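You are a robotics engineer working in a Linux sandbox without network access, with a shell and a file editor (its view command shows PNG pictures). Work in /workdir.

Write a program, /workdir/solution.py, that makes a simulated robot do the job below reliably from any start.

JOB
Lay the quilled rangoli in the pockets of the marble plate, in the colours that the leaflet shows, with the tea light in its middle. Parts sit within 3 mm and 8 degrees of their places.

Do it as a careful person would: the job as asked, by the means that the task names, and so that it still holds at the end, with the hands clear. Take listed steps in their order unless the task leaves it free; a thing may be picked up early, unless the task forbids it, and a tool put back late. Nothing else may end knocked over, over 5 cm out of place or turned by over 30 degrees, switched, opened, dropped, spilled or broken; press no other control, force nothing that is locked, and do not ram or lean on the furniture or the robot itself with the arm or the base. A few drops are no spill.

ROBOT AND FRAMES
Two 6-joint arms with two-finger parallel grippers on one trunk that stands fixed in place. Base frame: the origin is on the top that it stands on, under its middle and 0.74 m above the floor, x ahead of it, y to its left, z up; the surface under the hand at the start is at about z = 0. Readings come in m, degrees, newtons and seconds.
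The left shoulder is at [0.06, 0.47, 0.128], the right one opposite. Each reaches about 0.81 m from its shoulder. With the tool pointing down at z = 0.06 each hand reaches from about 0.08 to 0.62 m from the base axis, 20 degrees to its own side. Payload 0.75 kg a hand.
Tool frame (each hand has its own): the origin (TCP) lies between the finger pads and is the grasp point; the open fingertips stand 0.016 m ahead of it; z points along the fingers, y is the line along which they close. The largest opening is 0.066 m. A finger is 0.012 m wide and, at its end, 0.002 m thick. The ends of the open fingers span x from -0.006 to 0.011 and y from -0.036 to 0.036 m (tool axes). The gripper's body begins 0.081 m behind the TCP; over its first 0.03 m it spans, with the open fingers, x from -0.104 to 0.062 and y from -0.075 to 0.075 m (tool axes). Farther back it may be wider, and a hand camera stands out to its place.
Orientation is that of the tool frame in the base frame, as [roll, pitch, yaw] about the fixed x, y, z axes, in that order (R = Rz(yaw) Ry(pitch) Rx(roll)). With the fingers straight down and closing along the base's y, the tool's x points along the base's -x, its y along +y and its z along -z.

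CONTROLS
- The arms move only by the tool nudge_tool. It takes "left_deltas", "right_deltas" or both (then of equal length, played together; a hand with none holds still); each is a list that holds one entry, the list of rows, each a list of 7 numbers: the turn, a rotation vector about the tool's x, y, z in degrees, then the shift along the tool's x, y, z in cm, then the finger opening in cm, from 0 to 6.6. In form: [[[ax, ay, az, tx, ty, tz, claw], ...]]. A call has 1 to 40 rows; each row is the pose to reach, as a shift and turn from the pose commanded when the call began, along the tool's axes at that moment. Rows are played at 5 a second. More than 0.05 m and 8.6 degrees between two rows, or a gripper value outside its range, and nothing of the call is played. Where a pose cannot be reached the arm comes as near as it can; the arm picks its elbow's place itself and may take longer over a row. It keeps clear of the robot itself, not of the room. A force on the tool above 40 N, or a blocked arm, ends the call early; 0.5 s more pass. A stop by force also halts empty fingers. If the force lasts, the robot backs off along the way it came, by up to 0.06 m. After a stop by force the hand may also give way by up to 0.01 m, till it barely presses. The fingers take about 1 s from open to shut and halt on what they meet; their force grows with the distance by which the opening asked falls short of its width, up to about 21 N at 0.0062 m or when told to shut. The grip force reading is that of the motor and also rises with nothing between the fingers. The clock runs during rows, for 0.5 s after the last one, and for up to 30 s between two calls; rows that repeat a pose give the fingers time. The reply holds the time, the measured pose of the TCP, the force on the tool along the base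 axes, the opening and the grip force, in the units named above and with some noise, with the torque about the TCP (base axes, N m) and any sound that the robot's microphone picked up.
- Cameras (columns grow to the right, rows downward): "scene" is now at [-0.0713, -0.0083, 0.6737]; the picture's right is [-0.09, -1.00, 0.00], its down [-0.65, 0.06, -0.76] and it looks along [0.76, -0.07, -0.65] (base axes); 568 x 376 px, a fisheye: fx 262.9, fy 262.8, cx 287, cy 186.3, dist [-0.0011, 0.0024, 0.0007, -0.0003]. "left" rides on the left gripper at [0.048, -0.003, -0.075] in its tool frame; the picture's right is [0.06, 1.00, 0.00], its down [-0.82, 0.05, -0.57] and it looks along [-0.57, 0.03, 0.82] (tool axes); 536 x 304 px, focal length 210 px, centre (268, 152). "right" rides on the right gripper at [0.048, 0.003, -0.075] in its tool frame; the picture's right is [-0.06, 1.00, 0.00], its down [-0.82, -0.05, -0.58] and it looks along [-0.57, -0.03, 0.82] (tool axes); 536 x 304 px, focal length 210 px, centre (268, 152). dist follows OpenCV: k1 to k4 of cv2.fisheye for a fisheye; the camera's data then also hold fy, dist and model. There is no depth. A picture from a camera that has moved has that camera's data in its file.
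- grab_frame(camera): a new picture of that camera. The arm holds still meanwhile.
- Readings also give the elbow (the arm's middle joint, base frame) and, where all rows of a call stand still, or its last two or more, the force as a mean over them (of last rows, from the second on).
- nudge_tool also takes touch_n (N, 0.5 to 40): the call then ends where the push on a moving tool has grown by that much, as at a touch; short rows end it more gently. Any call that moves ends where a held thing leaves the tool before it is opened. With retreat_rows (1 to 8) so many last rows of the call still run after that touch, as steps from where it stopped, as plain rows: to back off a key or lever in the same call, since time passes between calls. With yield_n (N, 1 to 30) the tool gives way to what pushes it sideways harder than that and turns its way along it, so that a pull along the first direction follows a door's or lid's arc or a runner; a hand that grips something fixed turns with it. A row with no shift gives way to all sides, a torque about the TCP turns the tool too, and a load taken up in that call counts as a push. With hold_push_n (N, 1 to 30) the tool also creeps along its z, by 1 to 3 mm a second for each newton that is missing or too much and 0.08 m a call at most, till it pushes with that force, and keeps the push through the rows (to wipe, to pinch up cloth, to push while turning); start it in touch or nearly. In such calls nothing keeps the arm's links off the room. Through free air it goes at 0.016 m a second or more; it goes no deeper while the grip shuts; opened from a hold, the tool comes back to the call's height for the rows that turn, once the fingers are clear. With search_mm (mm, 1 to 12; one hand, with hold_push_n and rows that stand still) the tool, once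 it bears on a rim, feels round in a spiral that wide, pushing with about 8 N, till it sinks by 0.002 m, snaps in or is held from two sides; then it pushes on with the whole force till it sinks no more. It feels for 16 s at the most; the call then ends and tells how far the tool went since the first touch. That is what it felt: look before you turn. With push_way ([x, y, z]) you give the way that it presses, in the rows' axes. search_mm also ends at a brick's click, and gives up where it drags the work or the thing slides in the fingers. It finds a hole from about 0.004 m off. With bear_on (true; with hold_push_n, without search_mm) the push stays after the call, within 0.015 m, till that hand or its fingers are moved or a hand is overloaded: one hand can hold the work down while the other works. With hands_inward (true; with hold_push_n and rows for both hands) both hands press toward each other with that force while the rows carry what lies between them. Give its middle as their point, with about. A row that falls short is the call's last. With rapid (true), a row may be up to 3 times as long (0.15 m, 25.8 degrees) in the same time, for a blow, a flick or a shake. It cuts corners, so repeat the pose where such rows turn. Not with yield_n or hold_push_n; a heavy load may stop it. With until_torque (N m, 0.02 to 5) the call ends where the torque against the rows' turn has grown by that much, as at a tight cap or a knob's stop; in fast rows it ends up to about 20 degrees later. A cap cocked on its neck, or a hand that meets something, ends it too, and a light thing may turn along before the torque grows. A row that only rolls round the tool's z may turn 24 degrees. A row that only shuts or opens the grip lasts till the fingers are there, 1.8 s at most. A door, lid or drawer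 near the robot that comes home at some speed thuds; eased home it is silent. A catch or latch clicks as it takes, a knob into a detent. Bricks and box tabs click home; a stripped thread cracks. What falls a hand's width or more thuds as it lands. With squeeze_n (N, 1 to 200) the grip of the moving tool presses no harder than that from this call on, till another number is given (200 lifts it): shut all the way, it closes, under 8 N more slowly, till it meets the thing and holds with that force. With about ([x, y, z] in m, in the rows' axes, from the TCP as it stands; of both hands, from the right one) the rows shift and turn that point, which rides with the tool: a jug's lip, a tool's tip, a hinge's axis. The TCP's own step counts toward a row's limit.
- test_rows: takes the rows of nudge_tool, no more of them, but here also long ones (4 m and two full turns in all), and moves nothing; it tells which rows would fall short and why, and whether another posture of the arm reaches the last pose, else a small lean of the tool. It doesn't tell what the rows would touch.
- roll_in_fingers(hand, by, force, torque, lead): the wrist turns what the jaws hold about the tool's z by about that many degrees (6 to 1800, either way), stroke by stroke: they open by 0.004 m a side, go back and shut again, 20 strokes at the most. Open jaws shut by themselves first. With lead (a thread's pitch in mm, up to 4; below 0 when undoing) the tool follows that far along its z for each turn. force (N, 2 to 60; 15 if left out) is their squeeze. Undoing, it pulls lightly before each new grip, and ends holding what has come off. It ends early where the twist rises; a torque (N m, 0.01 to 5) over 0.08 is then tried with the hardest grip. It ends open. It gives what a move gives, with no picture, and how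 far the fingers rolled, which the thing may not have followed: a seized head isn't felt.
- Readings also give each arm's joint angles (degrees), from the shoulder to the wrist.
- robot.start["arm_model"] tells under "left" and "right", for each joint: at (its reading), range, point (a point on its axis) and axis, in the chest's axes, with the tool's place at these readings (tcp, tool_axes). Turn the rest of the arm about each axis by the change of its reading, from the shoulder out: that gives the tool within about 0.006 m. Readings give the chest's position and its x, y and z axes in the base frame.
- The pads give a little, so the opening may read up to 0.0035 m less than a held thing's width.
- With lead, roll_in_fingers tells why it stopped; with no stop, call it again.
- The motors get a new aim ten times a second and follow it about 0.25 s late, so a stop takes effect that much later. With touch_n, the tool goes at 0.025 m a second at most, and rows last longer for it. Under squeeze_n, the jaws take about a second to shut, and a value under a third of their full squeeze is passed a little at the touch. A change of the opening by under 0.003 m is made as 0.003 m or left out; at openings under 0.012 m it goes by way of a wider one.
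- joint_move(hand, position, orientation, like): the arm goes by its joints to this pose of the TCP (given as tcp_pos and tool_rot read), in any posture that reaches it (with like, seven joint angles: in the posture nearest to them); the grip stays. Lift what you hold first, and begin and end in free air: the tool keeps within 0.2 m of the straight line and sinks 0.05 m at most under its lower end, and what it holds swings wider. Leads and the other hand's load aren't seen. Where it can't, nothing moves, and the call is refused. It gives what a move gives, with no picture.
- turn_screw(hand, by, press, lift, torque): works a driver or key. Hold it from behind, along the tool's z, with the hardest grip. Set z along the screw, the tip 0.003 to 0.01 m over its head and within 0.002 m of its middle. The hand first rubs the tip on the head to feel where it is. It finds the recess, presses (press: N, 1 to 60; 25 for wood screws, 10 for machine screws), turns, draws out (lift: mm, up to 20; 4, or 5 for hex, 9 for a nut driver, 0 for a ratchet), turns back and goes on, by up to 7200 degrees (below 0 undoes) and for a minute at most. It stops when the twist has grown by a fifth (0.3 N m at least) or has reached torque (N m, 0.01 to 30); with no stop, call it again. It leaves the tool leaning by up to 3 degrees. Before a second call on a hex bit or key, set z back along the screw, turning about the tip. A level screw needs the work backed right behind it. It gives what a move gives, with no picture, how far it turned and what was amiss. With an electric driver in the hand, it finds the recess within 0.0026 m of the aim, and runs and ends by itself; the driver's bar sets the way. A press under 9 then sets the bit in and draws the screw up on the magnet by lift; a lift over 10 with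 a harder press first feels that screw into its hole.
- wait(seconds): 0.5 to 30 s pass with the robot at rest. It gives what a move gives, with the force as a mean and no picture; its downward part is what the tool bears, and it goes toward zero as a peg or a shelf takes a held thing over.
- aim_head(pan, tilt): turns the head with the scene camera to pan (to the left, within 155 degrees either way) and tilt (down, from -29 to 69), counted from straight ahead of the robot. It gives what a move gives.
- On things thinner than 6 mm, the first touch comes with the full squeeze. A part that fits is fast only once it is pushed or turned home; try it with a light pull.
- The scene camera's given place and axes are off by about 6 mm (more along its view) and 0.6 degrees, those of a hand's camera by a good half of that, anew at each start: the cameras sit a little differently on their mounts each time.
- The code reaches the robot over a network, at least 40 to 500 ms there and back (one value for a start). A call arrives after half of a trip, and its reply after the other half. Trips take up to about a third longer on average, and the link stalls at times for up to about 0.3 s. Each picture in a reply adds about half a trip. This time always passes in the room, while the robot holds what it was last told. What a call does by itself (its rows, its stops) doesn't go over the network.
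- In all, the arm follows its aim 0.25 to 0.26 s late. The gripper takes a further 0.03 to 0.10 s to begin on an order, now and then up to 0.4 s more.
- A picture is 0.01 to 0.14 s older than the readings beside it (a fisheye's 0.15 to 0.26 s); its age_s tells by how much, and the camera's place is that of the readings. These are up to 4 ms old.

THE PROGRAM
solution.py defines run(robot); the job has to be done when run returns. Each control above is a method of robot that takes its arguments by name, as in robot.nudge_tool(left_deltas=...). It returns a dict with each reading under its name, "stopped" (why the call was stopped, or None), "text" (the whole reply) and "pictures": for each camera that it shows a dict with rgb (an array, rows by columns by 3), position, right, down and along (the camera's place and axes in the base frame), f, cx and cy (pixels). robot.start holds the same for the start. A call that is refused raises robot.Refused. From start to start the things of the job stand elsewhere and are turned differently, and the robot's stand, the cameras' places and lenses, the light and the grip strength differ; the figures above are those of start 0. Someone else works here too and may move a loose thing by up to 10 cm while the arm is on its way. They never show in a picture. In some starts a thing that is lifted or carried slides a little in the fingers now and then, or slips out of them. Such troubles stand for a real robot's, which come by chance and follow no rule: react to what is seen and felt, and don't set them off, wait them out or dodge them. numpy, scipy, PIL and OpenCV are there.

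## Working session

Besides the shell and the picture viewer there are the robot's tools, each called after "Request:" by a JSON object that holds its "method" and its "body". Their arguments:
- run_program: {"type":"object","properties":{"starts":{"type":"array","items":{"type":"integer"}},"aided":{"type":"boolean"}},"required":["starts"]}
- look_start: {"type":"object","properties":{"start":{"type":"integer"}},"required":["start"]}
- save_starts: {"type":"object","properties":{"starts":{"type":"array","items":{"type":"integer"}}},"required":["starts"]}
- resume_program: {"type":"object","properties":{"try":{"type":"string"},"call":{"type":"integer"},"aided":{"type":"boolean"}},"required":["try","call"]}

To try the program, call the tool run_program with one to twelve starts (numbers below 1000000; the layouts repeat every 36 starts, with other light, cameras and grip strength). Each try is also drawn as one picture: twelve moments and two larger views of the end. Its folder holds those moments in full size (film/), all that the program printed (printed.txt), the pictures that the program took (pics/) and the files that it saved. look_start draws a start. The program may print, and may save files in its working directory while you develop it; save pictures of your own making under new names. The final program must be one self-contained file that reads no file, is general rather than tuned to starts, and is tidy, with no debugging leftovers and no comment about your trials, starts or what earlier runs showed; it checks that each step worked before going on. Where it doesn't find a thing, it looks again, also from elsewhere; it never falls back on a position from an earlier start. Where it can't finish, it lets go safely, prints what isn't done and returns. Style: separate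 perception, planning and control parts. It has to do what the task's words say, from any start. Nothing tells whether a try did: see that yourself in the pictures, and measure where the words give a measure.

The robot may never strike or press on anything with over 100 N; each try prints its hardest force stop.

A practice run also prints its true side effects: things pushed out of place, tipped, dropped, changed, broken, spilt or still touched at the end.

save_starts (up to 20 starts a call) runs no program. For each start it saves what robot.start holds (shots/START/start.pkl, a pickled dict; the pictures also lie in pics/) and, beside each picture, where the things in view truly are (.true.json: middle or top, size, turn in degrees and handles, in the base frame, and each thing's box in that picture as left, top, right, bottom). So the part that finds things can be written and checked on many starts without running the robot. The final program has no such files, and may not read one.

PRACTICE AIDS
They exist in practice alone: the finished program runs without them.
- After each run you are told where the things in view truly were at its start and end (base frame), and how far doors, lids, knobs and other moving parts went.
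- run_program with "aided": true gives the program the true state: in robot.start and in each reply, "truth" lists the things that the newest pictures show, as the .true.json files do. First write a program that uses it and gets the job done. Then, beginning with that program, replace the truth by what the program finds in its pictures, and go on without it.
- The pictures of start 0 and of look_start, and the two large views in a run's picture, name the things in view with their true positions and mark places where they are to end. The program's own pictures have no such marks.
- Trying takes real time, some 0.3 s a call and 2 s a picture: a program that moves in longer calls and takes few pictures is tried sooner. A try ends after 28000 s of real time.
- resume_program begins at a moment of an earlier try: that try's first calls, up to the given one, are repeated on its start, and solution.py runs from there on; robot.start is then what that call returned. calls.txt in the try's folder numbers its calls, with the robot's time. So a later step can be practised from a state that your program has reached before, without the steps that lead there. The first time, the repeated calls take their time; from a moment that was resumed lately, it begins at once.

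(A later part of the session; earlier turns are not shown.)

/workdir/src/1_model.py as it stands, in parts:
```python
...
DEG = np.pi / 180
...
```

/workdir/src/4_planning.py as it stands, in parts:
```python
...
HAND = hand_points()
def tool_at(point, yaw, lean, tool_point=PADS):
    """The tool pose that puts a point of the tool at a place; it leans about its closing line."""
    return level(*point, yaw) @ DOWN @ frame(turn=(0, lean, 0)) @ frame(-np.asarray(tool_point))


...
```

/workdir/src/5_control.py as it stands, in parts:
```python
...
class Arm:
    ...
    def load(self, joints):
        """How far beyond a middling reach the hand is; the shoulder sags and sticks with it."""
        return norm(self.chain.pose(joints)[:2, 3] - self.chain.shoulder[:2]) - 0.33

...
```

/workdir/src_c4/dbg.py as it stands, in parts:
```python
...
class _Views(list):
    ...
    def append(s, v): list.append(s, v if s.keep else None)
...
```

```bash
cd /workdir && cat src/2_perception.py
```

```text
# ---------------------------------------------------------------------------- perception

def camera_pose(picture):
    """The camera's pose as the picture reports it."""
    u, _, v = np.linalg.svd(np.array([picture[k] for k in ("right", "down", "along")]).T)
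    pose = frame(picture["position"])
    pose[:3, :3] = u @ v
    return pose


class View:
    """A picture, the pose that it was taken from, and the parts of it that are hidden."""

    def __init__(self, picture, pose, white=(1, 1, 1)):
        self.pose = pose
        self.focal = np.array([picture["f"], picture.get("fy", picture["f"])])
        self.centre = np.array([picture["cx"], picture["cy"]]) - 0.5
        self.dist = picture.get("dist")
        self.raw = np.asarray(picture["rgb"], np.float32) / 255
        self.hidden = np.zeros(self.raw.shape[:2], np.uint8)
        self.balance(white)

    def balance(self, white):
        rgb = self.raw / np.array(white, np.float32)
        self.linear = rgb ** 2.2
        self.hsv = cv2.cvtColor(cv2.GaussianBlur(rgb, (0, 0), 0.8), cv2.COLOR_RGB2HSV)

    def project(self, points):
        local = apply(inv(self.pose), points)
        if self.dist is None:
            flat = local[..., :2] / np.maximum(local[..., 2:], 0.005)
        else:
            off_axis = np.maximum(norm(local[..., :2], axis=-1, keepdims=True), 1e-9)
            angle = np.arctan2(off_axis, local[..., 2:])
            bent = angle * np.polyval([*self.dist[::-1], 1], angle ** 2)
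            flat = local[..., :2] / off_axis * bent
        return flat * self.focal + self.centre

    def sample(self, image, pixels, outside=0.0):
        return cv2.remap(image.astype(np.float32), pixels.astype(np.float32), None,
                         cv2.INTER_LINEAR, borderValue=(outside,) * 4)

    def visible(self, pixels):
        return self.sample(self.hidden, pixels.reshape(-1, pixels.shape[-2], 2), 1) == 0

    def hide(self, points, margin):
        """Mark what lies behind a convex body as hidden, with a margin in pixels."""
        hull = cv2.convexHull(self.project(points).round().astype(np.int32))
        cv2.fillConvexPoly(self.hidden, hull, 1)
        cv2.polylines(self.hidden, [hull], True, 1, 2 * margin)

    def hide_part(self, kind, pose):
        self.hide(apply(pose, corners(KINDS[kind].shape)), 3)

    def hide_fingers(self, tool, opening):
        finger = np.array([[11, 0, 16], [-4, 0, 16], [-4, 0, -62], [19.5, 95, -34], [5, 95, -66]])
        for side in (1, -1):
            self.hide(apply(tool, (finger * MM + [0, opening / 2, 0]) * [1, side, 1]), 3)

    def colour(self, kind):
        """Mask of the pixels that have the colour of this kind of part."""
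        hue, saturation, value = cv2.split(self.hsv)
        if kind == "tea light":
            around = cv2.dilate(value * (saturation < 0.25), np.ones((31, 31)))
            bright = value > np.maximum(0.72 * around, 0.6 * np.percentile(value, 95))
            mask = bright & (saturation < 0.22)
        else:
            low, high = KINDS[kind].hue
            mask = ((hue - low) % 360 < high - low) & (saturation > KINDS[kind].saturation)
            mask &= value > 0.1
        return cv2.morphologyEx(mask.astype(np.uint8), cv2.MORPH_CLOSE, np.ones((3, 3)))


class Chart:
    """A square patch of a level plane, on which a view is redrawn as seen from above."""

    def __init__(self, view, middle, z, half, step):
        self.view, self.step = view, step
        ticks = np.arange(-round(half / step), round(half / step) + 1) * step
        x, y = np.meshgrid(middle[0] + ticks, middle[1] + ticks)
        self.points = np.dstack([x, y, np.full(x.shape, z)])
        self.pixels = view.project(self.points)
        self.seen = view.visible(self.pixels)

    def draw(self, image):
        return self.view.sample(image, self.pixels)

    def stencil(self, half, polygons):
        """A template of convex polygons, each given as (points, value)."""
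        size = round(half / self.step)
        image = np.zeros((2 * size + 1,) * 2, np.float32)
        for points, value in polygons:
            hull = cv2.convexHull(((points[:, :2] / self.step + size) * 16).astype(np.int32))
            cv2.fillConvexPoly(image, hull, value, shift=4)
        return image

    def match(self, field, template, yaws):
        """Score and pose at which template(yaw) fits a field of +1 and -1 best."""
        field = (field * self.seen).astype(np.float32)
        found = []
        for yaw in yaws:
            image = template(yaw)
            scores = cv2.matchTemplate(field, image / abs(image).sum(), cv2.TM_CCORR)
            _, score, _, (column, row) = cv2.minMaxLoc(scores)
            middle = len(image) // 2
            found.append((score, level(*self.points[row + middle, column + middle], yaw)))
        return max(found, key=lambda entry: entry[0])


def corners(shape):
    return np.vstack([shape.outline.points, shape.outline.points + [0, 0, shape.height]])


def find_edges(view, image, pixels, normals, reach):
    """Offset and strength of the steepest rise of the image along each normal."""
    steps = np.arange(-reach - 1.5, reach + 1.6, 0.5)
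    profile = view.sample(image, pixels[:, None] + steps[:, None] * normals[:, None], np.nan)
    slope = np.nan_to_num(profile[:, 2:] - profile[:, :-2])
    peak, rows = np.argmax(slope[:, 1:-1], 1) + 1, np.arange(len(pixels))
    before, at, after = (slope[rows, peak + k] for k in (-1, 0, 1))
    fraction = 0.5 * (before - after) / np.minimum(before - 2 * at + after, -1e-9)
    return steps[peak + 1] + 0.5 * np.clip(fraction, -1, 1), at


# `information` is what the edges alone tell about the pose; `share` is the part of the visible
# edge points, `count` in all, that lay where the fit puts them; `swell` is how many pixels
# farther out than the outline they lay on the whole, as blur makes them do.
Fit = namedtuple("Fit", "pose information count share swell")
EDGE_NOISE = 0.5           # pixels, with an allowance for errors that neighbours share


def fit_edges(view, image, edges, start, covariance, reaches, blur):
    """Refine a pose until the object's edges(pose) lie on rises of the image."""
    pose, swell, prior = start, 0.0, np.eye(7) / blur ** 2
    prior[:6, :6] = inv(covariance)
    for reach in reaches:
        points, normals = edges(pose)
        pixels = view.project(apply(pose, points))
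        along = view.project(apply(pose, points + 1e-4 * np.cross([0, 0, 1], normals))) - pixels
        across = np.c_[along[:, 1], -along[:, 0]] / np.maximum(norm(along, axis=1), 1e-9)[:, None]
        outward = view.project(apply(pose, points + 1e-4 * normals)) - pixels
        across *= np.sign((outward * across).sum(1))[:, None]
        pixels += swell * across
        seen = view.visible(pixels + 2 * across)[0] & view.visible(pixels - 2 * across)[0]
        if seen.sum() < 10:
            return Fit(start, np.zeros((6, 6)), 0, 0.0, 0.0)
        points, pixels, across = points[seen], pixels[seen], across[seen]
        offsets, strength = find_edges(view, image, pixels, across, reach)
        targets = pixels + offsets[:, None] * across
        strong = strength > max(0.15 * np.percentile(strength, 70), 1e-3)
        for _ in range(3):
            local = apply(inv(view.pose) @ pose, points)
            misses = ((targets - view.project(apply(pose, points))) * across).sum(1) - swell
            gradient = np.c_[across, -(across * local[:, :2]).sum(1) / local[:, 2]]
            gradient = gradient * view.focal[0] / local[:, 2:] @ (inv(view.pose) @ pose)[:3, :3]
            rows = np.c_[gradient, np.cross(points, gradient), np.ones(len(points))]
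            weights = strong / (1 + (4 * misses / reach) ** 2) / EDGE_NOISE ** 2
            normal = rows.T @ (rows * weights[:, None]) + prior
            pull = rows.T @ (weights * misses) - prior @ np.r_[twist(inv(start) @ pose), swell]
            step = np.linalg.solve(normal, pull)
            pose, swell = pose @ frame(step[:3], step[3:6]), swell + step[6]
    good = strong & (abs(misses) < 0.9)
    view.dbg = getattr(view, 'dbg', []) + [(view.project(apply(pose, points)), targets, good)]  #D
    information = (normal - prior)[:6, :6] - np.outer(normal[6, :6], normal[6, :6]) / normal[6, 6]
    return Fit(pose, information, int(good.sum()), good.mean(), swell)


def match_plate(view, near, span):
    """Rough pose of the plate within `span` of a point, up to sixths of a turn, and its score."""
    half = PLATE_RADIUS + 12 * MM
    chart = Chart(view, near, PLATE_TOP, span + half, 3 * MM)
    grey = cv2.GaussianBlur(view.raw.min(2), (0, 0), 0.7)
    drawn = chart.draw(grey)
    marble = np.maximum(cv2.dilate(drawn, np.ones((15, 15))), 0.75 * np.percentile(grey, 98))

    def template(yaw):
        holes = [(apply(level(yaw=yaw) @ pocket.mouth, pocket.edge.points), -1.5)
                 for pocket in POCKETS if pocket.edge]
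        discs = [(PLATE_RIM.points * 1.08, -1), (PLATE_RIM.points, 0.6)]
        return cv2.GaussianBlur(chart.stencil(half, discs + holes), (0, 0), 1)

    field = np.clip((drawn / marble - 0.76) / 0.08, -1, 1)
    return chart.match(field, template, np.arange(-14, 46, 2) * DEG)


def fit_plate(view, start, covariance, filled, reaches):
    """Exact pose of the plate from its rim and its empty pockets."""
    empty = [pocket for pocket in POCKETS if pocket.edge and pocket not in filled]
    points = np.vstack([PLATE_RIM.points] + [apply(p.mouth, p.edge.points) for p in empty])
    normals = np.vstack([-PLATE_RIM.normals] + [p.edge.normals @ p.mouth[:3, :3].T for p in empty])
    return fit_edges(view, view.linear.min(2), lambda pose: (points, normals),
                     start, covariance, reaches, 0.2)


def marble_colour(view, plate):
    """The colour in which a camera shows the plate's white, scaled to a green of 1."""
    chart = Chart(view, plate[:2, 3], PLATE_TOP, 0.085, 4 * MM)
    colours = chart.draw(view.raw)[chart.seen]
    white = np.median(colours[colours.min(1) >= np.median(colours.min(1))], axis=0)
    return white / white[1]


def match_part(view, kind, mask, near, span):
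    """The best match of a part's silhouette with a colour mask, within `span` of a point."""
    shape = KINDS[kind].shape
    eye = view.pose[:3, 3] - near
    half = norm(shape.outline.points, axis=1).max() + shape.height * norm(eye[:2]) / eye[2] + 0.01
    chart = Chart(view, near, near[2], span + half, 1.25 * MM)

    def shadow(points):
        return eye + (points - eye) * eye[2] / (eye[2] - points[:, 2:])

    def template(yaw):
        inside = chart.stencil(half, [(shadow(apply(level(yaw=yaw), corners(shape))), 1)])
        ring = cv2.dilate(inside, cv2.getStructuringElement(cv2.MORPH_ELLIPSE, (7, 7))) - inside
        if shape is LIGHT:
            top = shape.outline.points + [0, 0, shape.height]
            inside = chart.stencil(half, [(shadow(top), 1), (shadow(FLAME), 0)])
        return inside / inside.sum() - 0.6 * ring / ring.sum()

    yaws = np.arange(0, max(shape.period, DEG), 9 * DEG)
    drawn = chart.draw(mask)
    if shape is not LIGHT:
        drawn = cv2.morphologyEx(drawn, cv2.MORPH_CLOSE, np.ones((3, 3)))
    score, pose = chart.match(2 * drawn - 1, template, yaws)
    if shape is LIGHT and not flame_seen(view, pose):
        score = 0.0
    return Part(kind, pose, score)


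def flame_seen(view, pose):
    pixel = view.project(apply(pose, [[[0, 0, 22 * MM]]]))
    hue, saturation, _ = view.sample(view.hsv, pixel)[0, 0]
    return 15 < hue < 55 and saturation > 0.25


def find_parts(view, kind, z=2 * MM):
    """Everything on the table that looks like a part of this kind."""
    shape, mask = KINDS[kind].shape, view.colour(kind)
    chart = Chart(view, view.pose[:2, 3], z + shape.height / 2, 1.5 * view.pose[2, 3], 2 * MM)
    blobs = (chart.draw(mask) > 0.5) & chart.seen
    _, _, stats, middles = cv2.connectedComponentsWithStats(blobs.astype(np.uint8))
    footprint = cv2.contourArea(shape.outline.points[:, :2].astype(np.float32)) / chart.step ** 2
    parts = []
    for (_, _, width, height, area), middle in zip(stats[1:], middles[1:]):
        if 0.4 * footprint < area < 6 * footprint:
            near = np.r_[chart.points[round(middle[1]), round(middle[0]), :2], z]
            parts.append(match_part(view, kind, mask, near, max(width, height) * chart.step / 2))
    return [part for part in parts if part.score > 0.35]


def part_contrast(view, kind, pose):
    """An image that rises across the part's outline, however the part itself is shaded."""
    body = np.zeros(view.hidden.shape, np.uint8)
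    pixels = view.project(apply(pose, corners(KINDS[kind].shape)))
    cv2.fillConvexPoly(body, cv2.convexHull(pixels.astype(np.int32)), 1)
    own = view.hsv[(body & view.colour(kind)) > 0]
    if len(own) < 30:
        return np.zeros(body.shape, np.float32)
    hue, saturation, _ = cv2.split(view.hsv)
    own_hue = KINDS[kind].hue[0] + np.median((own[:, 0] - KINDS[kind].hue[0]) % 360)
    likeness = saturation * np.clip(1.2 - abs(wrap(hue - own_hue, 360)) / 30, 0, 1)
    likeness = cv2.morphologyEx(likeness.astype(np.float32), cv2.MORPH_CLOSE, np.ones((3, 3)))
    return -cv2.GaussianBlur(np.minimum(likeness, np.percentile(own[:, 1], 25)), (0, 0), 0.7)


def fit_part(view, kind, start, covariance, reaches=(6, 4, 2.5, 2, 2), sunk=0.0):
    """Exact pose of a part from its silhouette; `sunk` is how deep it stands in a pocket."""
    shape = KINDS[kind].shape
    points, normals = shape.outline
    if shape is not LIGHT:
        image = part_contrast(view, kind, start)
    elif start[2, 3] > PLATE_TOP + 2 * MM:       # white against the red holder
        image = np.minimum(view.hsv[..., 1], 0.55)
    else:                                        # on a grey tray only its top stands out
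        image, sunk = -view.linear.min(2), shape.height

    def silhouette(pose):
        facing = ((apply(inv(pose), view.pose[:3, 3]) - points) * normals).sum(1) > 0
        return points + np.where(facing, sunk, shape.height)[:, None] * [0, 0, 1], normals

    return fit_edges(view, image, silhouette, start, covariance, reaches, 1.2)


def fit_top(view, kind, start, covariance):
    """Pose of the holder or the tea light, tilt included, from the circles of its plain top."""
    shape = KINDS[kind].shape
    points, normals = shape.outline
    top = points + [0, 0, shape.height]
    rgb = view.linear ** (1 / 2.2)
    pixels = view.project(apply(start, top - 4 * MM * normals))
    own = np.median(view.sample(rgb, pixels[None])[0][view.visible(pixels)[0]], axis=0)
    unlike = np.minimum(norm(rgb - own, axis=2) / norm(own), 0.25)
    if shape is HOLDER:
        top = np.vstack([top, RECESS_RADIUS * normals + [0, 0, shape.height]])
        normals = np.vstack([normals, -normals])
    return fit_edges(view, cv2.GaussianBlur(unlike, (0, 0), 0.6), lambda pose: (top, normals),
                     start, covariance, (6, 4, 3, 2, 2), 0.8)


def grain(view):
    """The fine pattern of a picture, at an even contrast."""
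    value = view.raw.max(2)
    fine = cv2.GaussianBlur(value, (0, 0), 0.6) - cv2.GaussianBlur(value, (0, 0), 1.8)
    return fine / np.sqrt(cv2.GaussianBlur(fine ** 2, (0, 0), 3) + 0.004 ** 2)


# The spiral on a quilled part's top: points in the part's frame, and the grain at them.
Face = namedtuple("Face", "points shades")


def face_of(view, kind, pose):
    shape = KINDS[kind].shape
    if shape is HOLDER or shape is LIGHT:
        return None
    edge, normals = shape.outline
    x, y = np.meshgrid(*[np.arange(-32, 32, 0.5) * MM] * 2)
    points = np.c_[x.ravel(), y.ravel(), np.full(x.size, shape.height)]
    points = points[((edge * normals).sum(1) - points @ normals.T).min(1) > 0.8 * MM]
    pixels = view.project(apply(pose, points))
    seen = view.visible(pixels)[0]
    return Face(points[seen], view.sample(grain(view), pixels[None, seen])[0])


def fit_face(view, face, start, covariance):
    """A part's pose, tilt included, from the pattern on its top, and how well that matched."""
    image = grain(view)
    hidden = cv2.dilate(view.hidden, np.ones((5, 5)))
    seen = view.sample(hidden, view.project(apply(start, face.points))[None], 1)[0] == 0
    if seen.sum() < 200:
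        return start, 0.0
    points, wanted = face.points[seen], face.shades[seen]
    middle, prior = frame(points.mean(0)), inv(covariance)

    def pixels(step):
        return view.project(apply(start @ middle @ frame(step[:3], step[3:]) @ inv(middle), points))

    def likeness(shades, wanted):
        return shades @ wanted / (norm(shades, axis=-1) * norm(wanted) + 1e-9)

    def shifted(step):
        shifts = np.mgrid[-10:11, -10:11].reshape(2, -1).T
        scores = likeness(view.sample(image, pixels(step)[::3] + shifts[:, None]), wanted[::3])
        slopes = np.array([(pixels(step + unit) - pixels(step)).mean(0) for unit in np.eye(6)[:2] * MM])
        return scores.max(), step + np.r_[shifts[scores.argmax()] @ inv(slopes) * MM, [0] * 4]

    def refined(step):
        units = np.r_[[0.1 * MM] * 3, [0.3 * DEG] * 3]
        for _ in range(12):
            steps = step + np.vstack([0 * units, np.diag(units), np.diag(-units)])
            shades = view.sample(image, np.array([pixels(near) for near in steps]))
            slopes = (shades[1:7] - shades[7:]) / (2 * units[:, None])
            normal, pull = 0.02 * slopes @ slopes.T, 0.03 * slopes @ (wanted - shades[0])
            step = step + np.linalg.solve(normal + prior, pull - prior @ step)
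        return likeness(shades[0], wanted), step

    tilts = np.array([0, 0.5, -0.5, 1, -1]) * covariance[3, 3] ** 0.5
    guesses = sorted((shifted(np.array([0, 0, 0, a, b, 0])) for a in tilts for b in tilts),
                     key=lambda guess: -guess[0])
    score, step = max((refined(step) for _, step in guesses[:4]), key=lambda fit: fit[0])
    return start @ middle @ frame(step[:3], step[3:]) @ inv(middle), score


ANY_TILT = spread(4 * MM, 3 * MM, 14 * DEG, 5 * DEG)
SAME_TILT = spread(2 * MM, 0.2 * MM, 0.3 * DEG, 4 * DEG)


def locate(view, part, start, covariance):
    """A part's pose from its top, by which its tilt shows; None if it is not near `start`."""
    if part.face is None:
        fit = fit_top(view, part.kind, start, covariance)
        log('  top', fit.count, fit.share, twist(inv(start) @ fit.pose) * U)  #D
        return fit.pose if fit.share > 0.55 else None
    pose, score = fit_face(view, part.face, start, covariance)
    log('  face', score, twist(inv(start) @ pose) * U)  #D
    return pose if score > 0.38 else None


def top_shift(shape, expected, found):
    """The pose of a part's top relative to where it was expected."""
    top = level(z=shape.height)
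    return inv(expected @ top) @ found @ top


def colour_share(view, kind, pose):
    """The share of the visible top of a part at this pose that has the part's colour."""
    shape = KINDS[kind].shape
    scales = (0.82, 0.92) if shape is HOLDER else (0.6, 0.75, 0.9)
    rings = np.vstack([shape.outline.points * scale for scale in scales])
    pixels = view.project(apply(pose, rings + [0, 0, shape.height]))
    seen = view.visible(pixels)[0]
    return view.sample(view.colour(kind), pixels[None])[0][seen].mean() if seen.mean() > 0.6 else np.nan


def surfaces(view):
    """Masks of the bare table, which is wood or mat, and of what is grey like the trays."""
    hue, saturation, _ = cv2.split(view.hsv)
    table = (abs(saturation - 0.33) < 0.18) & ((abs(hue - 36) < 10) | (abs(hue - 160) < 22))
    return table, ~table & (saturation < 0.25)


def ground_under(view, part):
    """Height of what a loose part stands on, the table or a tray."""
    points, normals = KINDS[part.kind].shape.outline
    around = np.vstack([points + gap * MM * normals for gap in (3, 6)])
    pixels = view.project(apply(part.pose, around))
    table, tray = (view.sample(mask, pixels[None])[0] @ view.visible(pixels)[0]
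                   for mask in surfaces(view))
    return 0.0 if table > tray else TRAY_FLOOR


def crowd_around(view, part):
    """The points near a loose part that are not the flat ground it stands on."""
    ground = part.pose[2, 3]
    view.hide_part(part.kind, part.pose)
    chart = Chart(view, part.pose[:2, 3], ground + 10 * MM, 60 * MM, MM)

    def solid(mask):
        return cv2.morphologyEx((mask & chart.seen).astype(np.uint8), cv2.MORPH_OPEN, np.ones((3, 3)))

    table, grey = (chart.draw(mask) > 0.5 for mask in surfaces(view))
    if ground < TRAY_FLOOR / 2:
        taken = solid(~table)
    elif ground < 2 * TRAY_FLOOR:
        rim = cv2.dilate(solid(table), cv2.getStructuringElement(cv2.MORPH_ELLIPSE, (11, 11)))
        taken = solid(~grey) | rim
    else:
        taken = solid(~grey & ~table)
    return chart.points[taken > 0]


def is_bare(view, spot, radius):
    """Whether the table is seen to be bare around a spot."""
    chart = Chart(view, spot, 0, radius, 3 * MM)
    return (chart.draw(surfaces(view)[0]) * chart.seen).mean() > 0.96


def find_leaflet(view, plate):
    """Pose of the middle of the leaflet's foot, x pointing away, and its half width."""
    chart = Chart(view, plate[:2, 3] + [0.2, 0], 0, 0.36, 2.5 * MM)
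    _, saturation, value = cv2.split(chart.draw(view.hsv))
    off_plate = norm(chart.points[..., :2] - plate[:2, 3], axis=2) > PLATE_RADIUS + 14 * MM
    paper = (saturation < 0.14) & (value > 0.6 * np.percentile(value[~off_plate], 80))
    foot = off_plate & (chart.points[..., 0] > plate[0, 3])
    foot &= np.roll(saturation > 0.2, 3, 1) & ~np.roll(paper, 1, 1)
    for ahead in range(5):
        foot &= np.roll(paper, -ahead, 1)
    points, best = chart.points[foot], []
    for yaw in np.arange(-25, 25.1, 0.5) * DEG:
        depths = points @ [np.cos(yaw), np.sin(yaw), 0]
        for depth in depths[::4]:
            line = points[abs(depths - depth) < 3 * MM]
            if len(line) > len(best):
                best, pose = line, level(yaw=yaw)
    if len(best) < 40:
        return None
    local = apply(inv(pose), best)
    low, high = np.percentile(local[:, 1], (1, 99))
    middle = level(np.median(local[:, 0]) - chart.step, (low + high) / 2)
    return pose @ middle, max((high - low) / 2, LEAFLET_WIDTH - (high - low) / 2)


def leaflet_corners(foot, half_width):
    top = LEAFLET_HEIGHT * np.tan(LEAFLET_LEAN), LEAFLET_HEIGHT
    return apply(foot, [(x, y, z) for x, z in ((0, 0), top) for y in (-half_width, half_width)])
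```

```bash
cd /workdir && cat src/exp4.py && cat build.py && python3 - <<'E'
import pickle
P=pickle.load(open('runs/018_start33/probe.pkl','rb'))
print(len(P))
import collections
for p in P: print(p[0],p[1],p[2],p[3],None if p[4] is None else round(p[4]*1000), (p[5] or '')[:60] if len(p)>5 else '')
E
```

```text
def run(robot):
    import re, pickle
    bench = Bench(robot)
    arm = bench.arms['left']
    arm.line(bench.planner.parking('left')); arm.anchor()
    origin = inv(arm.chain.pose(arm.aim))
    out = []
    for b in (0, 40, -45):
        for z in (0.0105, 0.08, 0.16):
            for lean in (0, 15, 27, -15):
                for yaw in (0, 20, 40, 65, 90, 130, -20, -40, -65):
                    if b and (z > 0.1 or lean < 0): continue
                    def at(r):
                        p = arm.chain.shoulder * [1, 1, 0] + [r * np.cos(b * DEG), r * np.sin(b * DEG), z]
                        return tool_at(p, (b + yaw) * DEG, lean * DEG)
                    rs = np.r_[0.27, np.arange(0.24, 0.07, -0.005)]
                    rows = []
                    for r in rs:
                        s = twist(origin @ at(r)); rows.append([*(s[3:] / DEG).tolist(), *(s[:3] * 100).tolist(), 5.8])
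                    t = robot.test_rows(left_deltas=[rows])['text']
                    m = re.search(r'row (\d+): ([^;]*);', t)
                    if not out: print(t)
                    out.append((b, z, lean, yaw, rs[int(m.group(1)) - 1] if m else None, m.group(2) if m else t))
    pickle.dump(out, open('probe.pkl', 'wb'))
import sys,re
# build.py [extra] : development build;  build.py final : the clean program
parts=['1_model','2_perception','3_arm','4_planning','5_control','6_job']
src=''.join(open(f'/workdir/src/{n}.py').read() for n in parts)
if sys.argv[1:]==['final']:
    src=''.join(l for l in src.splitlines(True) if not l.rstrip().endswith('#D'))
else:
    src+=''.join(open(f'/workdir/src/{n}.py').read() for n in sys.argv[1:]+['dbg'])
open('/workdir/solution.py','w').write(src); compile(src,'solution.py','exec')
216
0 0.0105 0 0 130 the arm would meet the robot's body
0 0.0105 0 20 145 the arm would meet the robot's body
0 0.0105 0 40 165 the arm would meet the robot's body
0 0.0105 0 65 165 the arm would meet the robot's body
0 0.0105 0 90 165 the arm would meet the robot's body
0 0.0105 0 130 170 the arm would meet the robot's body
0 0.0105 0 -20 145 the arm would meet the robot's body
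0 0.0105 0 -40 160 the arm would meet the robot's body
0 0.0105 0 -65 165 the arm would meet the robot's body
0 0.0105 15 0 115 the arm would meet the robot's body
0 0.0105 15 20 130 the arm would meet the robot's body
0 0.0105 15 40 150 the arm would meet the robot's body
0 0.0105 15 65 165 the arm would meet the robot's body
0 0.0105 15 90 165 the arm would meet the robot's body
0 0.0105 15 130 175 the arm would meet the robot's body
0 0.0105 15 -20 130 the arm would meet the robot's body
0 0.0105 15 -40 150 the arm would meet the robot's body
0 0.0105 15 -65 160 the arm would meet the robot's body
0 0.0105 27 0 105 the arm would meet the robot's body
0 0.0105 27 20 120 the arm would meet the robot's body
0 0.0105 27 40 135 the arm would meet the robot's body
0 0.0105 27 65 160 the arm would meet the robot's body
0 0.0105 27 90 180 the arm would meet the robot's body
0 0.0105 27 130 195 the arm would meet the robot's body
0 0.0105 27 -20 120 the arm would meet the robot's body
0 0.0105 27 -40 135 the arm would meet the robot's body
0 0.0105 27 -65 155 the arm would meet the robot's body
0 0.0105 -15 0 180 the arm would meet the robot's body
0 0.0105 -15 20 175 the arm would meet the robot's body
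0 0.0105 -15 40 175 the arm would meet the robot's body
0 0.0105 -15 65 175 the arm would meet the robot's body
0 0.0105 -15 90 165 the arm would meet the robot's body
0 0.0105 -15 130 160 the arm would meet the robot's body
0 0.0105 -15 -20 180 the arm would meet the robot's body
0 0.0105 -15 -40 175 the arm would meet the robot's body
0 0.0105 -15 -65 175 the arm would meet the robot's body
0 0.08 0 0 115 the arm would meet the robot's body
0 0.08 0 20 125 the arm would meet the robot's body
0 0.08 0 40 135 the arm would meet the robot's body
0 0.08 0 65 145 the arm would meet the robot's body
0 0.08 0 90 145 the arm would meet the robot's body
0 0.08 0 130 135 the arm would meet the robot's body
0 0.08 0 -20 125 the arm would meet the robot's body
0 0.08 0 -40 135 the arm would meet the robot's body
0 0.08 0 -65 140 the arm would meet the robot's body
0 0.08 15 0 115 the arm would meet the robot's body
0 0.08 15 20 125 the arm would meet the robot's body
0 0.08 15 40 135 the arm would meet the robot's body
0 0.08 15 65 140 the arm would meet the robot's body
0 0.08 15 90 145 the arm would meet the robot's body
0 0.08 15 130 140 the arm would meet the robot's body
0 0.08 15 -20 125 the arm would meet the robot's body
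0 0.08 15 -40 135 the arm would meet the robot's body
0 0.08 15 -65 140 the arm would meet the robot's body
0 0.08 27 0 115 the arm would meet the robot's body
0 0.08 27 20 125 the arm would meet the robot's body
0 0.08 27 40 135 the arm would meet the robot's body
0 0.08 27 65 140 the arm would meet the robot's body
0 0.08 27 90 145 the arm would meet the robot's body
0 0.08 27 130 140 the arm would meet the robot's body
0 0.08 27 -20 125 the arm would meet the robot's body
0 0.08 27 -40 135 the arm would meet the robot's body
0 0.08 27 -65 140 the arm would meet the robot's body
0 0.08 -15 0 115 the arm would meet the robot's body
0 0.08 -15 20 130 the arm would meet the robot's body
0 0.08 -15 40 140 the arm would meet the robot's body
0 0.08 -15 65 145 the arm would meet the robot's body
0 0.08 -15 90 140 the arm would meet the robot's body
0 0.08 -15 130 135 the arm would meet the robot's body
0 0.08 -15 -20 125 the arm would meet the robot's body
0 0.08 -15 -40 135 the arm would meet the robot's body
0 0.08 -15 -65 140 the arm would meet the robot's body
0 0.16 0 0 None every row is in reach
0 0.16 0 20 None every row is in reach
0 0.16 0 40 None every row is in reach
0 0.16 0 65 None every row is in reach
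0 0.16 0 90 None every row is in reach
0 0.16 0 130 None every row is in reach
0 0.16 0 -20 None every row is in reach
0 0.16 0 -40 None every row is in reach
0 0.16 0 -65 None every row is in reach
0 0.16 15 0 None every row is in reach
0 0.16 15 20 None every row is in reach
0 0.16 15 40 None every row is in reach
0 0.16 15 65 None every row is in reach
0 0.16 15 90 None every row is in reach
0 0.16 15 130 None every row is in reach
0 0.16 15 -20 None every row is in reach
0 0.16 15 -40 None every row is in reach
0 0.16 15 -65 None every row is in reach
0 0.16 27 0 None every row is in reach
0 0.16 27 20 None every row is in reach
0 0.16 27 40 None every row is in reach
0 0.16 27 65 None every row is in reach
0 0.16 27 90 None every row is in reach
0 0.16 27 130 90 the arm would meet the robot's body
0 0.16 27 -20 None every row is in reach
0 0.16 27 -40 None every row is in reach
0 0.16 27 -65 None every row is in reach
0 0.16 -15 0 None every row is in reach
0 0.16 -15 20 None every row is in reach
0 0.16 -15 40 None every row is in reach
0 0.16 -15 65 None every row is in reach
0 0.16 -15 90 None every row is in reach
0 0.16 -15 130 None every row is in reach
0 0.16 -15 -20 None every row is in reach
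0 0.16 -15 -40 None every row is in reach
0 0.16 -15 -65 None every row is in reach
40 0.0105 0 0 130 the arm would meet the robot's body
40 0.0105 0 20 140 the arm would meet the robot's body
40 0.0105 0 40 160 the arm would meet the robot's body
40 0.0105 0 65 175 the arm would meet the robot's body
40 0.0105 0 90 175 the arm would meet the robot's body
40 0.0105 0 130 175 the arm would meet the robot's body
40 0.0105 0 -20 145 the arm would meet the robot's body
40 0.0105 0 -40 165 the arm would meet the robot's body
40 0.0105 0 -65 175 the arm would meet the robot's body
40 0.0105 15 0 115 the arm would meet the robot's body
40 0.0105 15 20 120 the arm would meet the robot's body
40 0.0105 15 40 140 the arm would meet the robot's body
40 0.0105 15 65 165 the arm would meet the robot's body
40 0.0105 15 90 170 the arm would meet the robot's body
40 0.0105 15 130 190 the arm would meet the robot's body
40 0.0105 15 -20 130 the arm would meet the robot's body
40 0.0105 15 -40 150 the arm would meet the robot's body
40 0.0105 15 -65 170 the arm would meet the robot's body
40 0.0105 27 0 105 the arm would meet the robot's body
40 0.0105 27 20 110 the arm would meet the robot's body
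40 0.0105 27 40 130 the arm would meet the robot's body
40 0.0105 27 65 155 the arm would meet the robot's body
40 0.0105 27 90 170 the arm would meet the robot's body
40 0.0105 27 130 210 the arm would meet the robot's body
40 0.0105 27 -20 120 the arm would meet the robot's body
40 0.0105 27 -40 135 the arm would meet the robot's body
40 0.0105 27 -65 160 the arm would meet the robot's body
40 0.08 0 0 115 the arm would meet the robot's body
40 0.08 0 20 120 the arm would meet the robot's body
40 0.08 0 40 135 the arm would meet the robot's body
40 0.08 0 65 150 the arm would meet the robot's body
40 0.08 0 90 150 the arm would meet the robot's body
40 0.08 0 130 145 the arm would meet the robot's body
40 0.08 0 -20 130 the arm would meet the robot's body
40 0.08 0 -40 140 the arm would meet the robot's body
40 0.08 0 -65 150 the arm would meet the robot's body
40 0.08 15 0 115 the arm would meet the robot's body
40 0.08 15 20 120 the arm would meet the robot's body
40 0.08 15 40 135 the arm would meet the robot's body
40 0.08 15 65 145 the arm would meet the robot's body
40 0.08 15 90 150 the arm would meet the robot's body
40 0.08 15 130 150 the arm would meet the robot's body
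40 0.08 15 -20 130 the arm would meet the robot's body
40 0.08 15 -40 140 the arm would meet the robot's body
40 0.08 15 -65 150 the arm would meet the robot's body
40 0.08 27 0 115 the arm would meet the robot's body
40 0.08 27 20 120 the arm would meet the robot's body
40 0.08 27 40 135 the arm would meet the robot's body
40 0.08 27 65 145 the arm would meet the robot's body
40 0.08 27 90 150 the arm would meet the robot's body
40 0.08 27 130 155 the arm would meet the robot's body
40 0.08 27 -20 130 the arm would meet the robot's body
40 0.08 27 -40 140 the arm would meet the robot's body
40 0.08 27 -65 150 the arm would meet the robot's body
-45 0.0105 0 0 130 the arm would meet the robot's body
-45 0.0105 0 20 145 the arm would meet the robot's body
-45 0.0105 0 40 165 the arm would meet the robot's body
-45 0.0105 0 65 175 the arm would meet the robot's body
-45 0.0105 0 90 170 the arm would meet the robot's body
-45 0.0105 0 130 170 the arm would meet the robot's body
-45 0.0105 0 -20 140 the arm would meet the robot's body
-45 0.0105 0 -40 160 the arm would meet the robot's body
-45 0.0105 0 -65 175 the arm would meet the robot's body
-45 0.0105 15 0 115 the arm would meet the robot's body
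-45 0.0105 15 20 130 the arm would meet the robot's body
-45 0.0105 15 40 150 the arm would meet the robot's body
-45 0.0105 15 65 170 the arm would meet the robot's body
-45 0.0105 15 90 170 the arm would meet the robot's body
-45 0.0105 15 130 185 the arm would meet the robot's body
-45 0.0105 15 -20 120 the arm would meet the robot's body
-45 0.0105 15 -40 140 the arm would meet the robot's body
-45 0.0105 15 -65 165 the arm would meet the robot's body
-45 0.0105 27 0 105 the arm would meet the robot's body
-45 0.0105 27 20 120 the arm would meet the robot's body
-45 0.0105 27 40 135 the arm would meet the robot's body
-45 0.0105 27 65 160 the arm would meet the robot's body
-45 0.0105 27 90 175 the arm would meet the robot's body
-45 0.0105 27 130 205 the arm would meet the robot's body
-45 0.0105 27 -20 110 the arm would meet the robot's body
-45 0.0105 27 -40 125 the arm would meet the robot's body
-45 0.0105 27 -65 155 the arm would meet the robot's body
-45 0.08 0 0 115 the arm would meet the robot's body
-45 0.08 0 20 125 the arm would meet the robot's body
-45 0.08 0 40 140 the arm would meet the robot's body
-45 0.08 0 65 150 the arm would meet the robot's body
-45 0.08 0 90 150 the arm would meet the robot's body
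-45 0.08 0 130 140 the arm would meet the robot's body
-45 0.08 0 -20 120 the arm would meet the robot's body
-45 0.08 0 -40 135 the arm would meet the robot's body
-45 0.08 0 -65 145 the arm would meet the robot's body
-45 0.08 15 0 115 the arm would meet the robot's body
-45 0.08 15 20 130 the arm would meet the robot's body
-45 0.08 15 40 140 the arm would meet the robot's body
-45 0.08 15 65 145 the arm would meet the robot's body
-45 0.08 15 90 150 the arm would meet the robot's body
-45 0.08 15 130 140 the arm would meet the robot's body
-45 0.08 15 -20 120 the arm would meet the robot's body
-45 0.08 15 -40 135 the arm would meet the robot's body
-45 0.08 15 -65 145 the arm would meet the robot's body
-45 0.08 27 0 115 the arm would meet the robot's body
-45 0.08 27 20 130 the arm would meet the robot's body
-45 0.08 27 40 140 the arm would meet the robot's body
-45 0.08 27 65 145 the arm would meet the robot's body
-45 0.08 27 90 150 the arm would meet the robot's body
-45 0.08 27 130 145 the arm would meet the robot's body
-45 0.08 27 -20 120 the arm would meet the robot's body
-45 0.08 27 -40 135 the arm would meet the robot's body
-45 0.08 27 -65 145 the arm would meet the robot's body
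```

```bash
cd /workdir && cat t40.py && cat > t43.py <<'E'
import pickle, numpy as np
from scipy.optimize import least_squares
exec(''.join(open(f'src/{n}.py').read() for n in ['1_model','2_perception','3_arm','4_planning']))
P=pickle.load(open('runs/018_start33/probe.pkl','rb'))
def at(b,z,lean,yaw,r): return tool_at([r*np.cos(b*DEG), r*np.sin(b*DEG), z],(b+yaw)*DEG,lean*DEG)
rs=np.arange(0.24,0.07,-0.001)
poses=[np.array([at(*p[:4],r) for r in rs]) for p in P]
def limit(pts,R,H,soft=0.02):
    out=[]
    for T in poses:
        w=np.einsum('nij,kj->nki',T[:,:3,:3],pts)+T[:,None,:3,3]
        rad=np.hypot(w[...,0],w[...,1]); up=np.maximum(w[...,2]-H,0)
        g=(np.hypot(rad,up*soft)-R).min(1)
        i=np.argmax(g<0) if (g<0).any() else None
        out.append(0.07 if i is None else rs[i]+(0 if i==0 else 0.001*(-g[i])/(g[i-1]-g[i])))
    return np.array(out)
want=np.array([0.07 if p[4] is None else p[4]+0.0025 for p in P])
def pts_of(x):
    a=x[3:].reshape(-1,4)
    return np.array([(xx,s*y,z) for x0,x1,y,z in a for xx in (x0,(x0+x1)/2,x1) for s in (-1,-0.5,0,0.5,1)])
def res(x): return (limit(pts_of(x),x[0],x[1],x[2]*100)-want)*1000
for x0 in ([0.112,0.08,0.03, -0.006,0.011,0.032,0.016, -0.02,0.02,0.06,-0.055],
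           [0.112,0.08,0.03, -0.006,0.011,0.032,0.016, -0.02,0.02,0.06,-0.055,-0.06,0.02,0.03,-0.08]):
    f=least_squares(res,x0,loss='soft_l1',f_scale=3,diff_step=0.02,x_scale=0.01)
    r=res(f.x); print((f.x*1000).round(0), r.std(), r.min(), r.max())
    for p,e in zip(P,r):
        if abs(e)>7: print(p[:5],round(e))
E
python3 t43.py
```

```text
import pickle,glob,json
exec(open('solution.py').read())
start=pickle.load(open('shots/0/start.pkl','rb'))
ch={h:Chain(start,h) for h in('left','right')}; P=Planner(ch)
SH={'petal':PETAL,'leaf':LEAF,'coil':COIL}
out=[]
for d in sorted(glob.glob('shots/*')):
    T={}
    for f in glob.glob(d+'/pics/*.true.json'):
        j=json.load(open(f)); j=j if isinstance(j,list) else j.get('things',j)
        for t in j: T[tuple(t['centre'])]=t
    for t in T.values():
        k=t['name'].split()[-1]
        if k not in SH: continue
        pose=level(*t['centre'][:2],t['centre'][2]-.0075,t['yaw']*DEG)
        if k=='petal': pose=pose@level(.0085)
        h='left' if pose[1,3]>0 else 'right'
        c=min(P.grip_cost(h,pose,SH[k],turn,lean)+(lean/(11*DEG))**2 for turn in turns_for(SH[k]) for lean in LEANS)
        dist=norm(pose[:2,3]-ch[h].shoulder[:2])
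        out.append((dist,d,k,t['centre'],t['yaw'],c))
out.sort(key=lambda o:o[0])
for o in out[:12]: print(o)
print([o for o in out if o[-1]>6])
[113.  87.  24.  -1.   9.  37.   8. -28.  28.  59. -54.] 5.038173349193711 -28.58215159127944 11.316764995411955
(0, 0.0105, 0, 65, np.float64(0.16499999999999992)) 9
(0, 0.0105, 0, -65, np.float64(0.16499999999999992)) 9
(0, 0.0105, 15, 130, np.float64(0.17499999999999993)) 11
(0, 0.0105, 27, 0, np.float64(0.10499999999999987)) 9
(0, 0.0105, 27, 90, np.float64(0.17999999999999994)) -11
(0, 0.0105, -15, 0, np.float64(0.17999999999999994)) -29
(0, 0.0105, -15, 20, np.float64(0.17499999999999993)) -14
(0, 0.0105, -15, -20, np.float64(0.17999999999999994)) -19
(0, 0.08, -15, 90, np.float64(0.1399999999999999)) 8
(0, 0.16, 27, 130, np.float64(0.08999999999999986)) -22
(40, 0.0105, 27, 0, np.float64(0.10499999999999987)) 9
(40, 0.0105, 27, 20, np.float64(0.10999999999999988)) 11
(40, 0.0105, 27, 130, np.float64(0.20999999999999996)) -18
(40, 0.08, 15, 130, np.float64(0.1499999999999999)) -10
(40, 0.08, 15, -20, np.float64(0.1299999999999999)) -7
(40, 0.08, 27, 130, np.float64(0.15499999999999992)) -10
(40, 0.08, 27, -20, np.float64(0.1299999999999999)) -9
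(-45, 0.0105, 27, 0, np.float64(0.10499999999999987)) 9
(-45, 0.0105, 27, 130, np.float64(0.20499999999999996)) -13
(-45, 0.0105, 27, -20, np.float64(0.10999999999999988)) 11
(-45, 0.0105, 27, -40, np.float64(0.12499999999999989)) 9
(-45, 0.08, 15, 20, np.float64(0.1299999999999999)) -7
(-45, 0.08, 27, 20, np.float64(0.1299999999999999)) -9
[114.  83.  24.  -0.   8.  37.   8. -27.  26.  58. -49. -60.  43.  29.
 -85.] 4.434616814457158 -22.499999999999854 11.612001368564718
(0, 0.0105, 0, 65, np.float64(0.16499999999999992)) 9
(0, 0.0105, 0, -65, np.float64(0.16499999999999992)) 9
(0, 0.0105, 15, 130, np.float64(0.17499999999999993)) 10
(0, 0.0105, 27, 0, np.float64(0.10499999999999987)) 9
(0, 0.0105, 27, 90, np.float64(0.17999999999999994)) -10
(0, 0.0105, -15, 0, np.float64(0.17999999999999994)) -8
(0, 0.08, -15, 90, np.float64(0.1399999999999999)) 8
(0, 0.16, 27, 130, np.float64(0.08999999999999986)) -22
(40, 0.0105, 27, 0, np.float64(0.10499999999999987)) 9
(40, 0.0105, 27, 20, np.float64(0.10999999999999988)) 12
(40, 0.0105, 27, 130, np.float64(0.20999999999999996)) -19
(40, 0.08, 15, 130, np.float64(0.1499999999999999)) -10
(40, 0.08, 15, -20, np.float64(0.1299999999999999)) -7
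(40, 0.08, 27, 130, np.float64(0.15499999999999992)) -10
(40, 0.08, 27, -20, np.float64(0.1299999999999999)) -9
(-45, 0.0105, 27, 0, np.float64(0.10499999999999987)) 9
(-45, 0.0105, 27, 130, np.float64(0.20499999999999996)) -14
(-45, 0.0105, 27, -20, np.float64(0.10999999999999988)) 12
(-45, 0.0105, 27, -40, np.float64(0.12499999999999989)) 9
(-45, 0.08, 15, 20, np.float64(0.1299999999999999)) -7
(-45, 0.08, 27, 20, np.float64(0.1299999999999999)) -9
```

```bash
cd /workdir && cat > t44.py <<'E'
exec(open('t43.py').read().split('def pts_of')[0])
def limit(pts,R,H,k):
    out=[]
    for T in poses:
        w=np.einsum('nij,kj->nki',T[:,:3,:3],pts)+T[:,None,:3,3]
        rad=np.hypot(w[...,0],w[...,1]); up=np.maximum(w[...,2]-H,0)
        g=(np.hypot(rad,up*k)-R).min(1)
        i=np.argmax(g<0) if (g<0).any() else None
        out.append(0.07 if i is None else rs[i]+(0 if i==0 else 0.001*(-g[i])/(g[i-1]-g[i])))
    return np.array(out)
for name,pts in (('all',HAND),):
  for x0 in ([0.11,0.07,0.03],[0.11,0.05,0.02],[0.11,0.08,0.06]):
    def res(x): return (limit(pts,x[0],x[1],x[2]*100)-want)*1000
    f=least_squares(res,x0,loss='soft_l1',f_scale=3,diff_step=0.02,x_scale=0.01)
    r=res(f.x); print(name,(f.x*1000).round(0), r.std(), r.min(), r.max())
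  for p,e in zip(P,r):
        if abs(e)>9: print(p[:4],p[4] and round(p[4]*1000),round(e))
E
python3 t44.py; python3 t40.py 2>&1 | tail -14
```

```text
all [110.  74.  33.] 8.491293852712804 -22.499999999999854 33.97048382410098
all [110.  74.  33.] 8.491327683794001 -22.499999999999854 33.970230552764605
all [110.  79. 162.] 6.571725961937827 -22.499999999999854 26.197857875375348
(0, 0.0105, 0, 0) 130 12
(0, 0.0105, 0, 65) 165 13
(0, 0.0105, 0, 130) 170 -11
(0, 0.0105, 0, -40) 160 11
(0, 0.0105, 0, -65) 165 13
(0, 0.0105, 15, 130) 175 26
(0, 0.0105, 27, 0) 105 11
(0, 0.0105, 27, 90) 180 -13
(0, 0.0105, 27, 130) 195 15
(0, 0.0105, -15, 20) 175 17
(0, 0.0105, -15, 40) 175 11
(0, 0.0105, -15, 65) 175 15
(0, 0.0105, -15, 130) 160 -17
(0, 0.0105, -15, -20) 180 12
(0, 0.0105, -15, -40) 175 11
(0, 0.0105, -15, -65) 175 15
(0, 0.16, 27, 130) 90 -22
(40, 0.0105, 0, 0) 130 12
(40, 0.0105, 0, 20) 140 11
(40, 0.0105, 0, 40) 160 11
(40, 0.0105, 0, 130) 175 -16
(40, 0.0105, 15, 130) 190 11
(40, 0.0105, 27, 0) 105 11
(40, 0.0105, 27, 20) 110 13
(40, 0.08, 15, 130) 150 -12
(40, 0.08, 27, 130) 155 -18
(-45, 0.0105, 0, 0) 130 12
(-45, 0.0105, 0, 130) 170 -11
(-45, 0.0105, 0, -20) 140 11
(-45, 0.0105, 0, -40) 160 11
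(-45, 0.0105, 15, 130) 185 16
(-45, 0.0105, 27, 0) 105 11
(-45, 0.0105, 27, -20) 110 13
(-45, 0.0105, 27, -40) 125 11
Still running in the background as job /tmp/bash_jobs.1000/da0e2338c407 (pid 12654).
```

```bash
cd /workdir && cat /tmp/bash_jobs.1000/da0e2338c407/stdout | tail -16; ps aux | grep python | head
```

```text
(40, 0.0105, 0, 20) 140 11
(40, 0.0105, 0, 40) 160 11
(40, 0.0105, 0, 130) 175 -16
(40, 0.0105, 15, 130) 190 11
(40, 0.0105, 27, 0) 105 11
(40, 0.0105, 27, 20) 110 13
(40, 0.08, 15, 130) 150 -12
(40, 0.08, 27, 130) 155 -18
(-45, 0.0105, 0, 0) 130 12
(-45, 0.0105, 0, 130) 170 -11
(-45, 0.0105, 0, -20) 140 11
(-45, 0.0105, 0, -40) 160 11
(-45, 0.0105, 15, 130) 185 16
(-45, 0.0105, 27, 0) 105 11
(-45, 0.0105, 27, -20) 110 13
(-45, 0.0105, 27, -40) 125 11
agent    12681  0.0  0.0   4320  2648 ?        S    15:09   0:00 grep python
```

```bash
cd /workdir && kill -- -$(cat /tmp/bash_jobs.1000/da0e2338c407/pid); cat > t45.py <<'E'
import pickle,glob,json,numpy as np
out=[]
for d in sorted(glob.glob('shots/*')):
    T={}
    for f in glob.glob(d+'/pics/*.true.json'):
        j=json.load(open(f)); j=j if isinstance(j,list) else j.get('things',j)
        for t in j: T[tuple(t['centre'])]=t
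    for t in T.values():
        k=t['name'].split()[-1]
        if k not in ('petal','leaf','coil','light','holder'): continue
        c=np.array(t['centre'][:2]); y=np.radians(t['yaw'])
        if k=='petal': c=c+0.0085*np.array([np.cos(y),np.sin(y)])
        w=c-[0.06,0.47*np.sign(c[1])]
        out.append((round(np.hypot(*w)*1000),d,t['name'],c.round(3),round((t['yaw']-np.degrees(np.arctan2(w[1],w[0]))+90)%180-90)))
out.sort(key=lambda o:o[0])
print(len(out),len(glob.glob('shots/*')))
for o in out[:25]: print(o)
E
python3 t45.py
```

```text
540 36
(127, 'shots/33', 'large quilled leaf', array([0.178, 0.518]), 60)
(159, 'shots/11', 'large quilled leaf', array([0.219, 0.475]), -32)
(159, 'shots/3', 'large quilled coil', array([0.216, 0.437]), 17)
(160, 'shots/19', 'large quilled coil', array([0.218, 0.492]), 63)
(161, 'shots/12', 'large quilled coil', array([0.216, 0.511]), -90)
(161, 'shots/30', 'large quilled petal', array([0.217, 0.431]), -65)
(164, 'shots/32', 'large quilled coil', array([ 0.224, -0.471]), 84)
(164, 'shots/4', 'large quilled coil', array([ 0.224, -0.471]), 84)
(167, 'shots/1', 'large quilled leaf', array([0.223, 0.505]), 80)
(167, 'shots/24', 'large quilled petal', array([0.221, 0.425]), 54)
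(168, 'shots/14', 'large quilled coil', array([0.21 , 0.546]), -63)
(168, 'shots/17', 'large quilled coil', array([0.192, 0.574]), -89)
(170, 'shots/31', 'large quilled leaf', array([0.229, 0.449]), -29)
(171, 'shots/17', 'large quilled petal', array([0.229, 0.491]), 0)
(171, 'shots/18', 'large quilled coil', array([ 0.224, -0.421]), 67)
(172, 'shots/35', 'large quilled leaf', array([0.212, 0.389]), 16)
(173, 'shots/14', 'large quilled petal', array([0.216, 0.394]), -77)
(180, 'shots/32', 'large quilled leaf', array([ 0.224, -0.395]), 75)
(180, 'shots/4', 'large quilled leaf', array([ 0.224, -0.395]), 75)
(181, 'shots/23', 'large quilled petal', array([0.231, 0.529]), 84)
(184, 'shots/16', 'large quilled petal', array([0.218, 0.565]), 90)
(184, 'shots/25', 'large quilled coil', array([0.241, 0.438]), 55)
(186, 'shots/15', 'large quilled coil', array([0.234, 0.403]), -51)
(186, 'shots/22', 'large quilled leaf', array([0.238, 0.524]), 15)
(186, 'shots/5', 'large quilled coil', array([0.238, 0.415]), 0)
```

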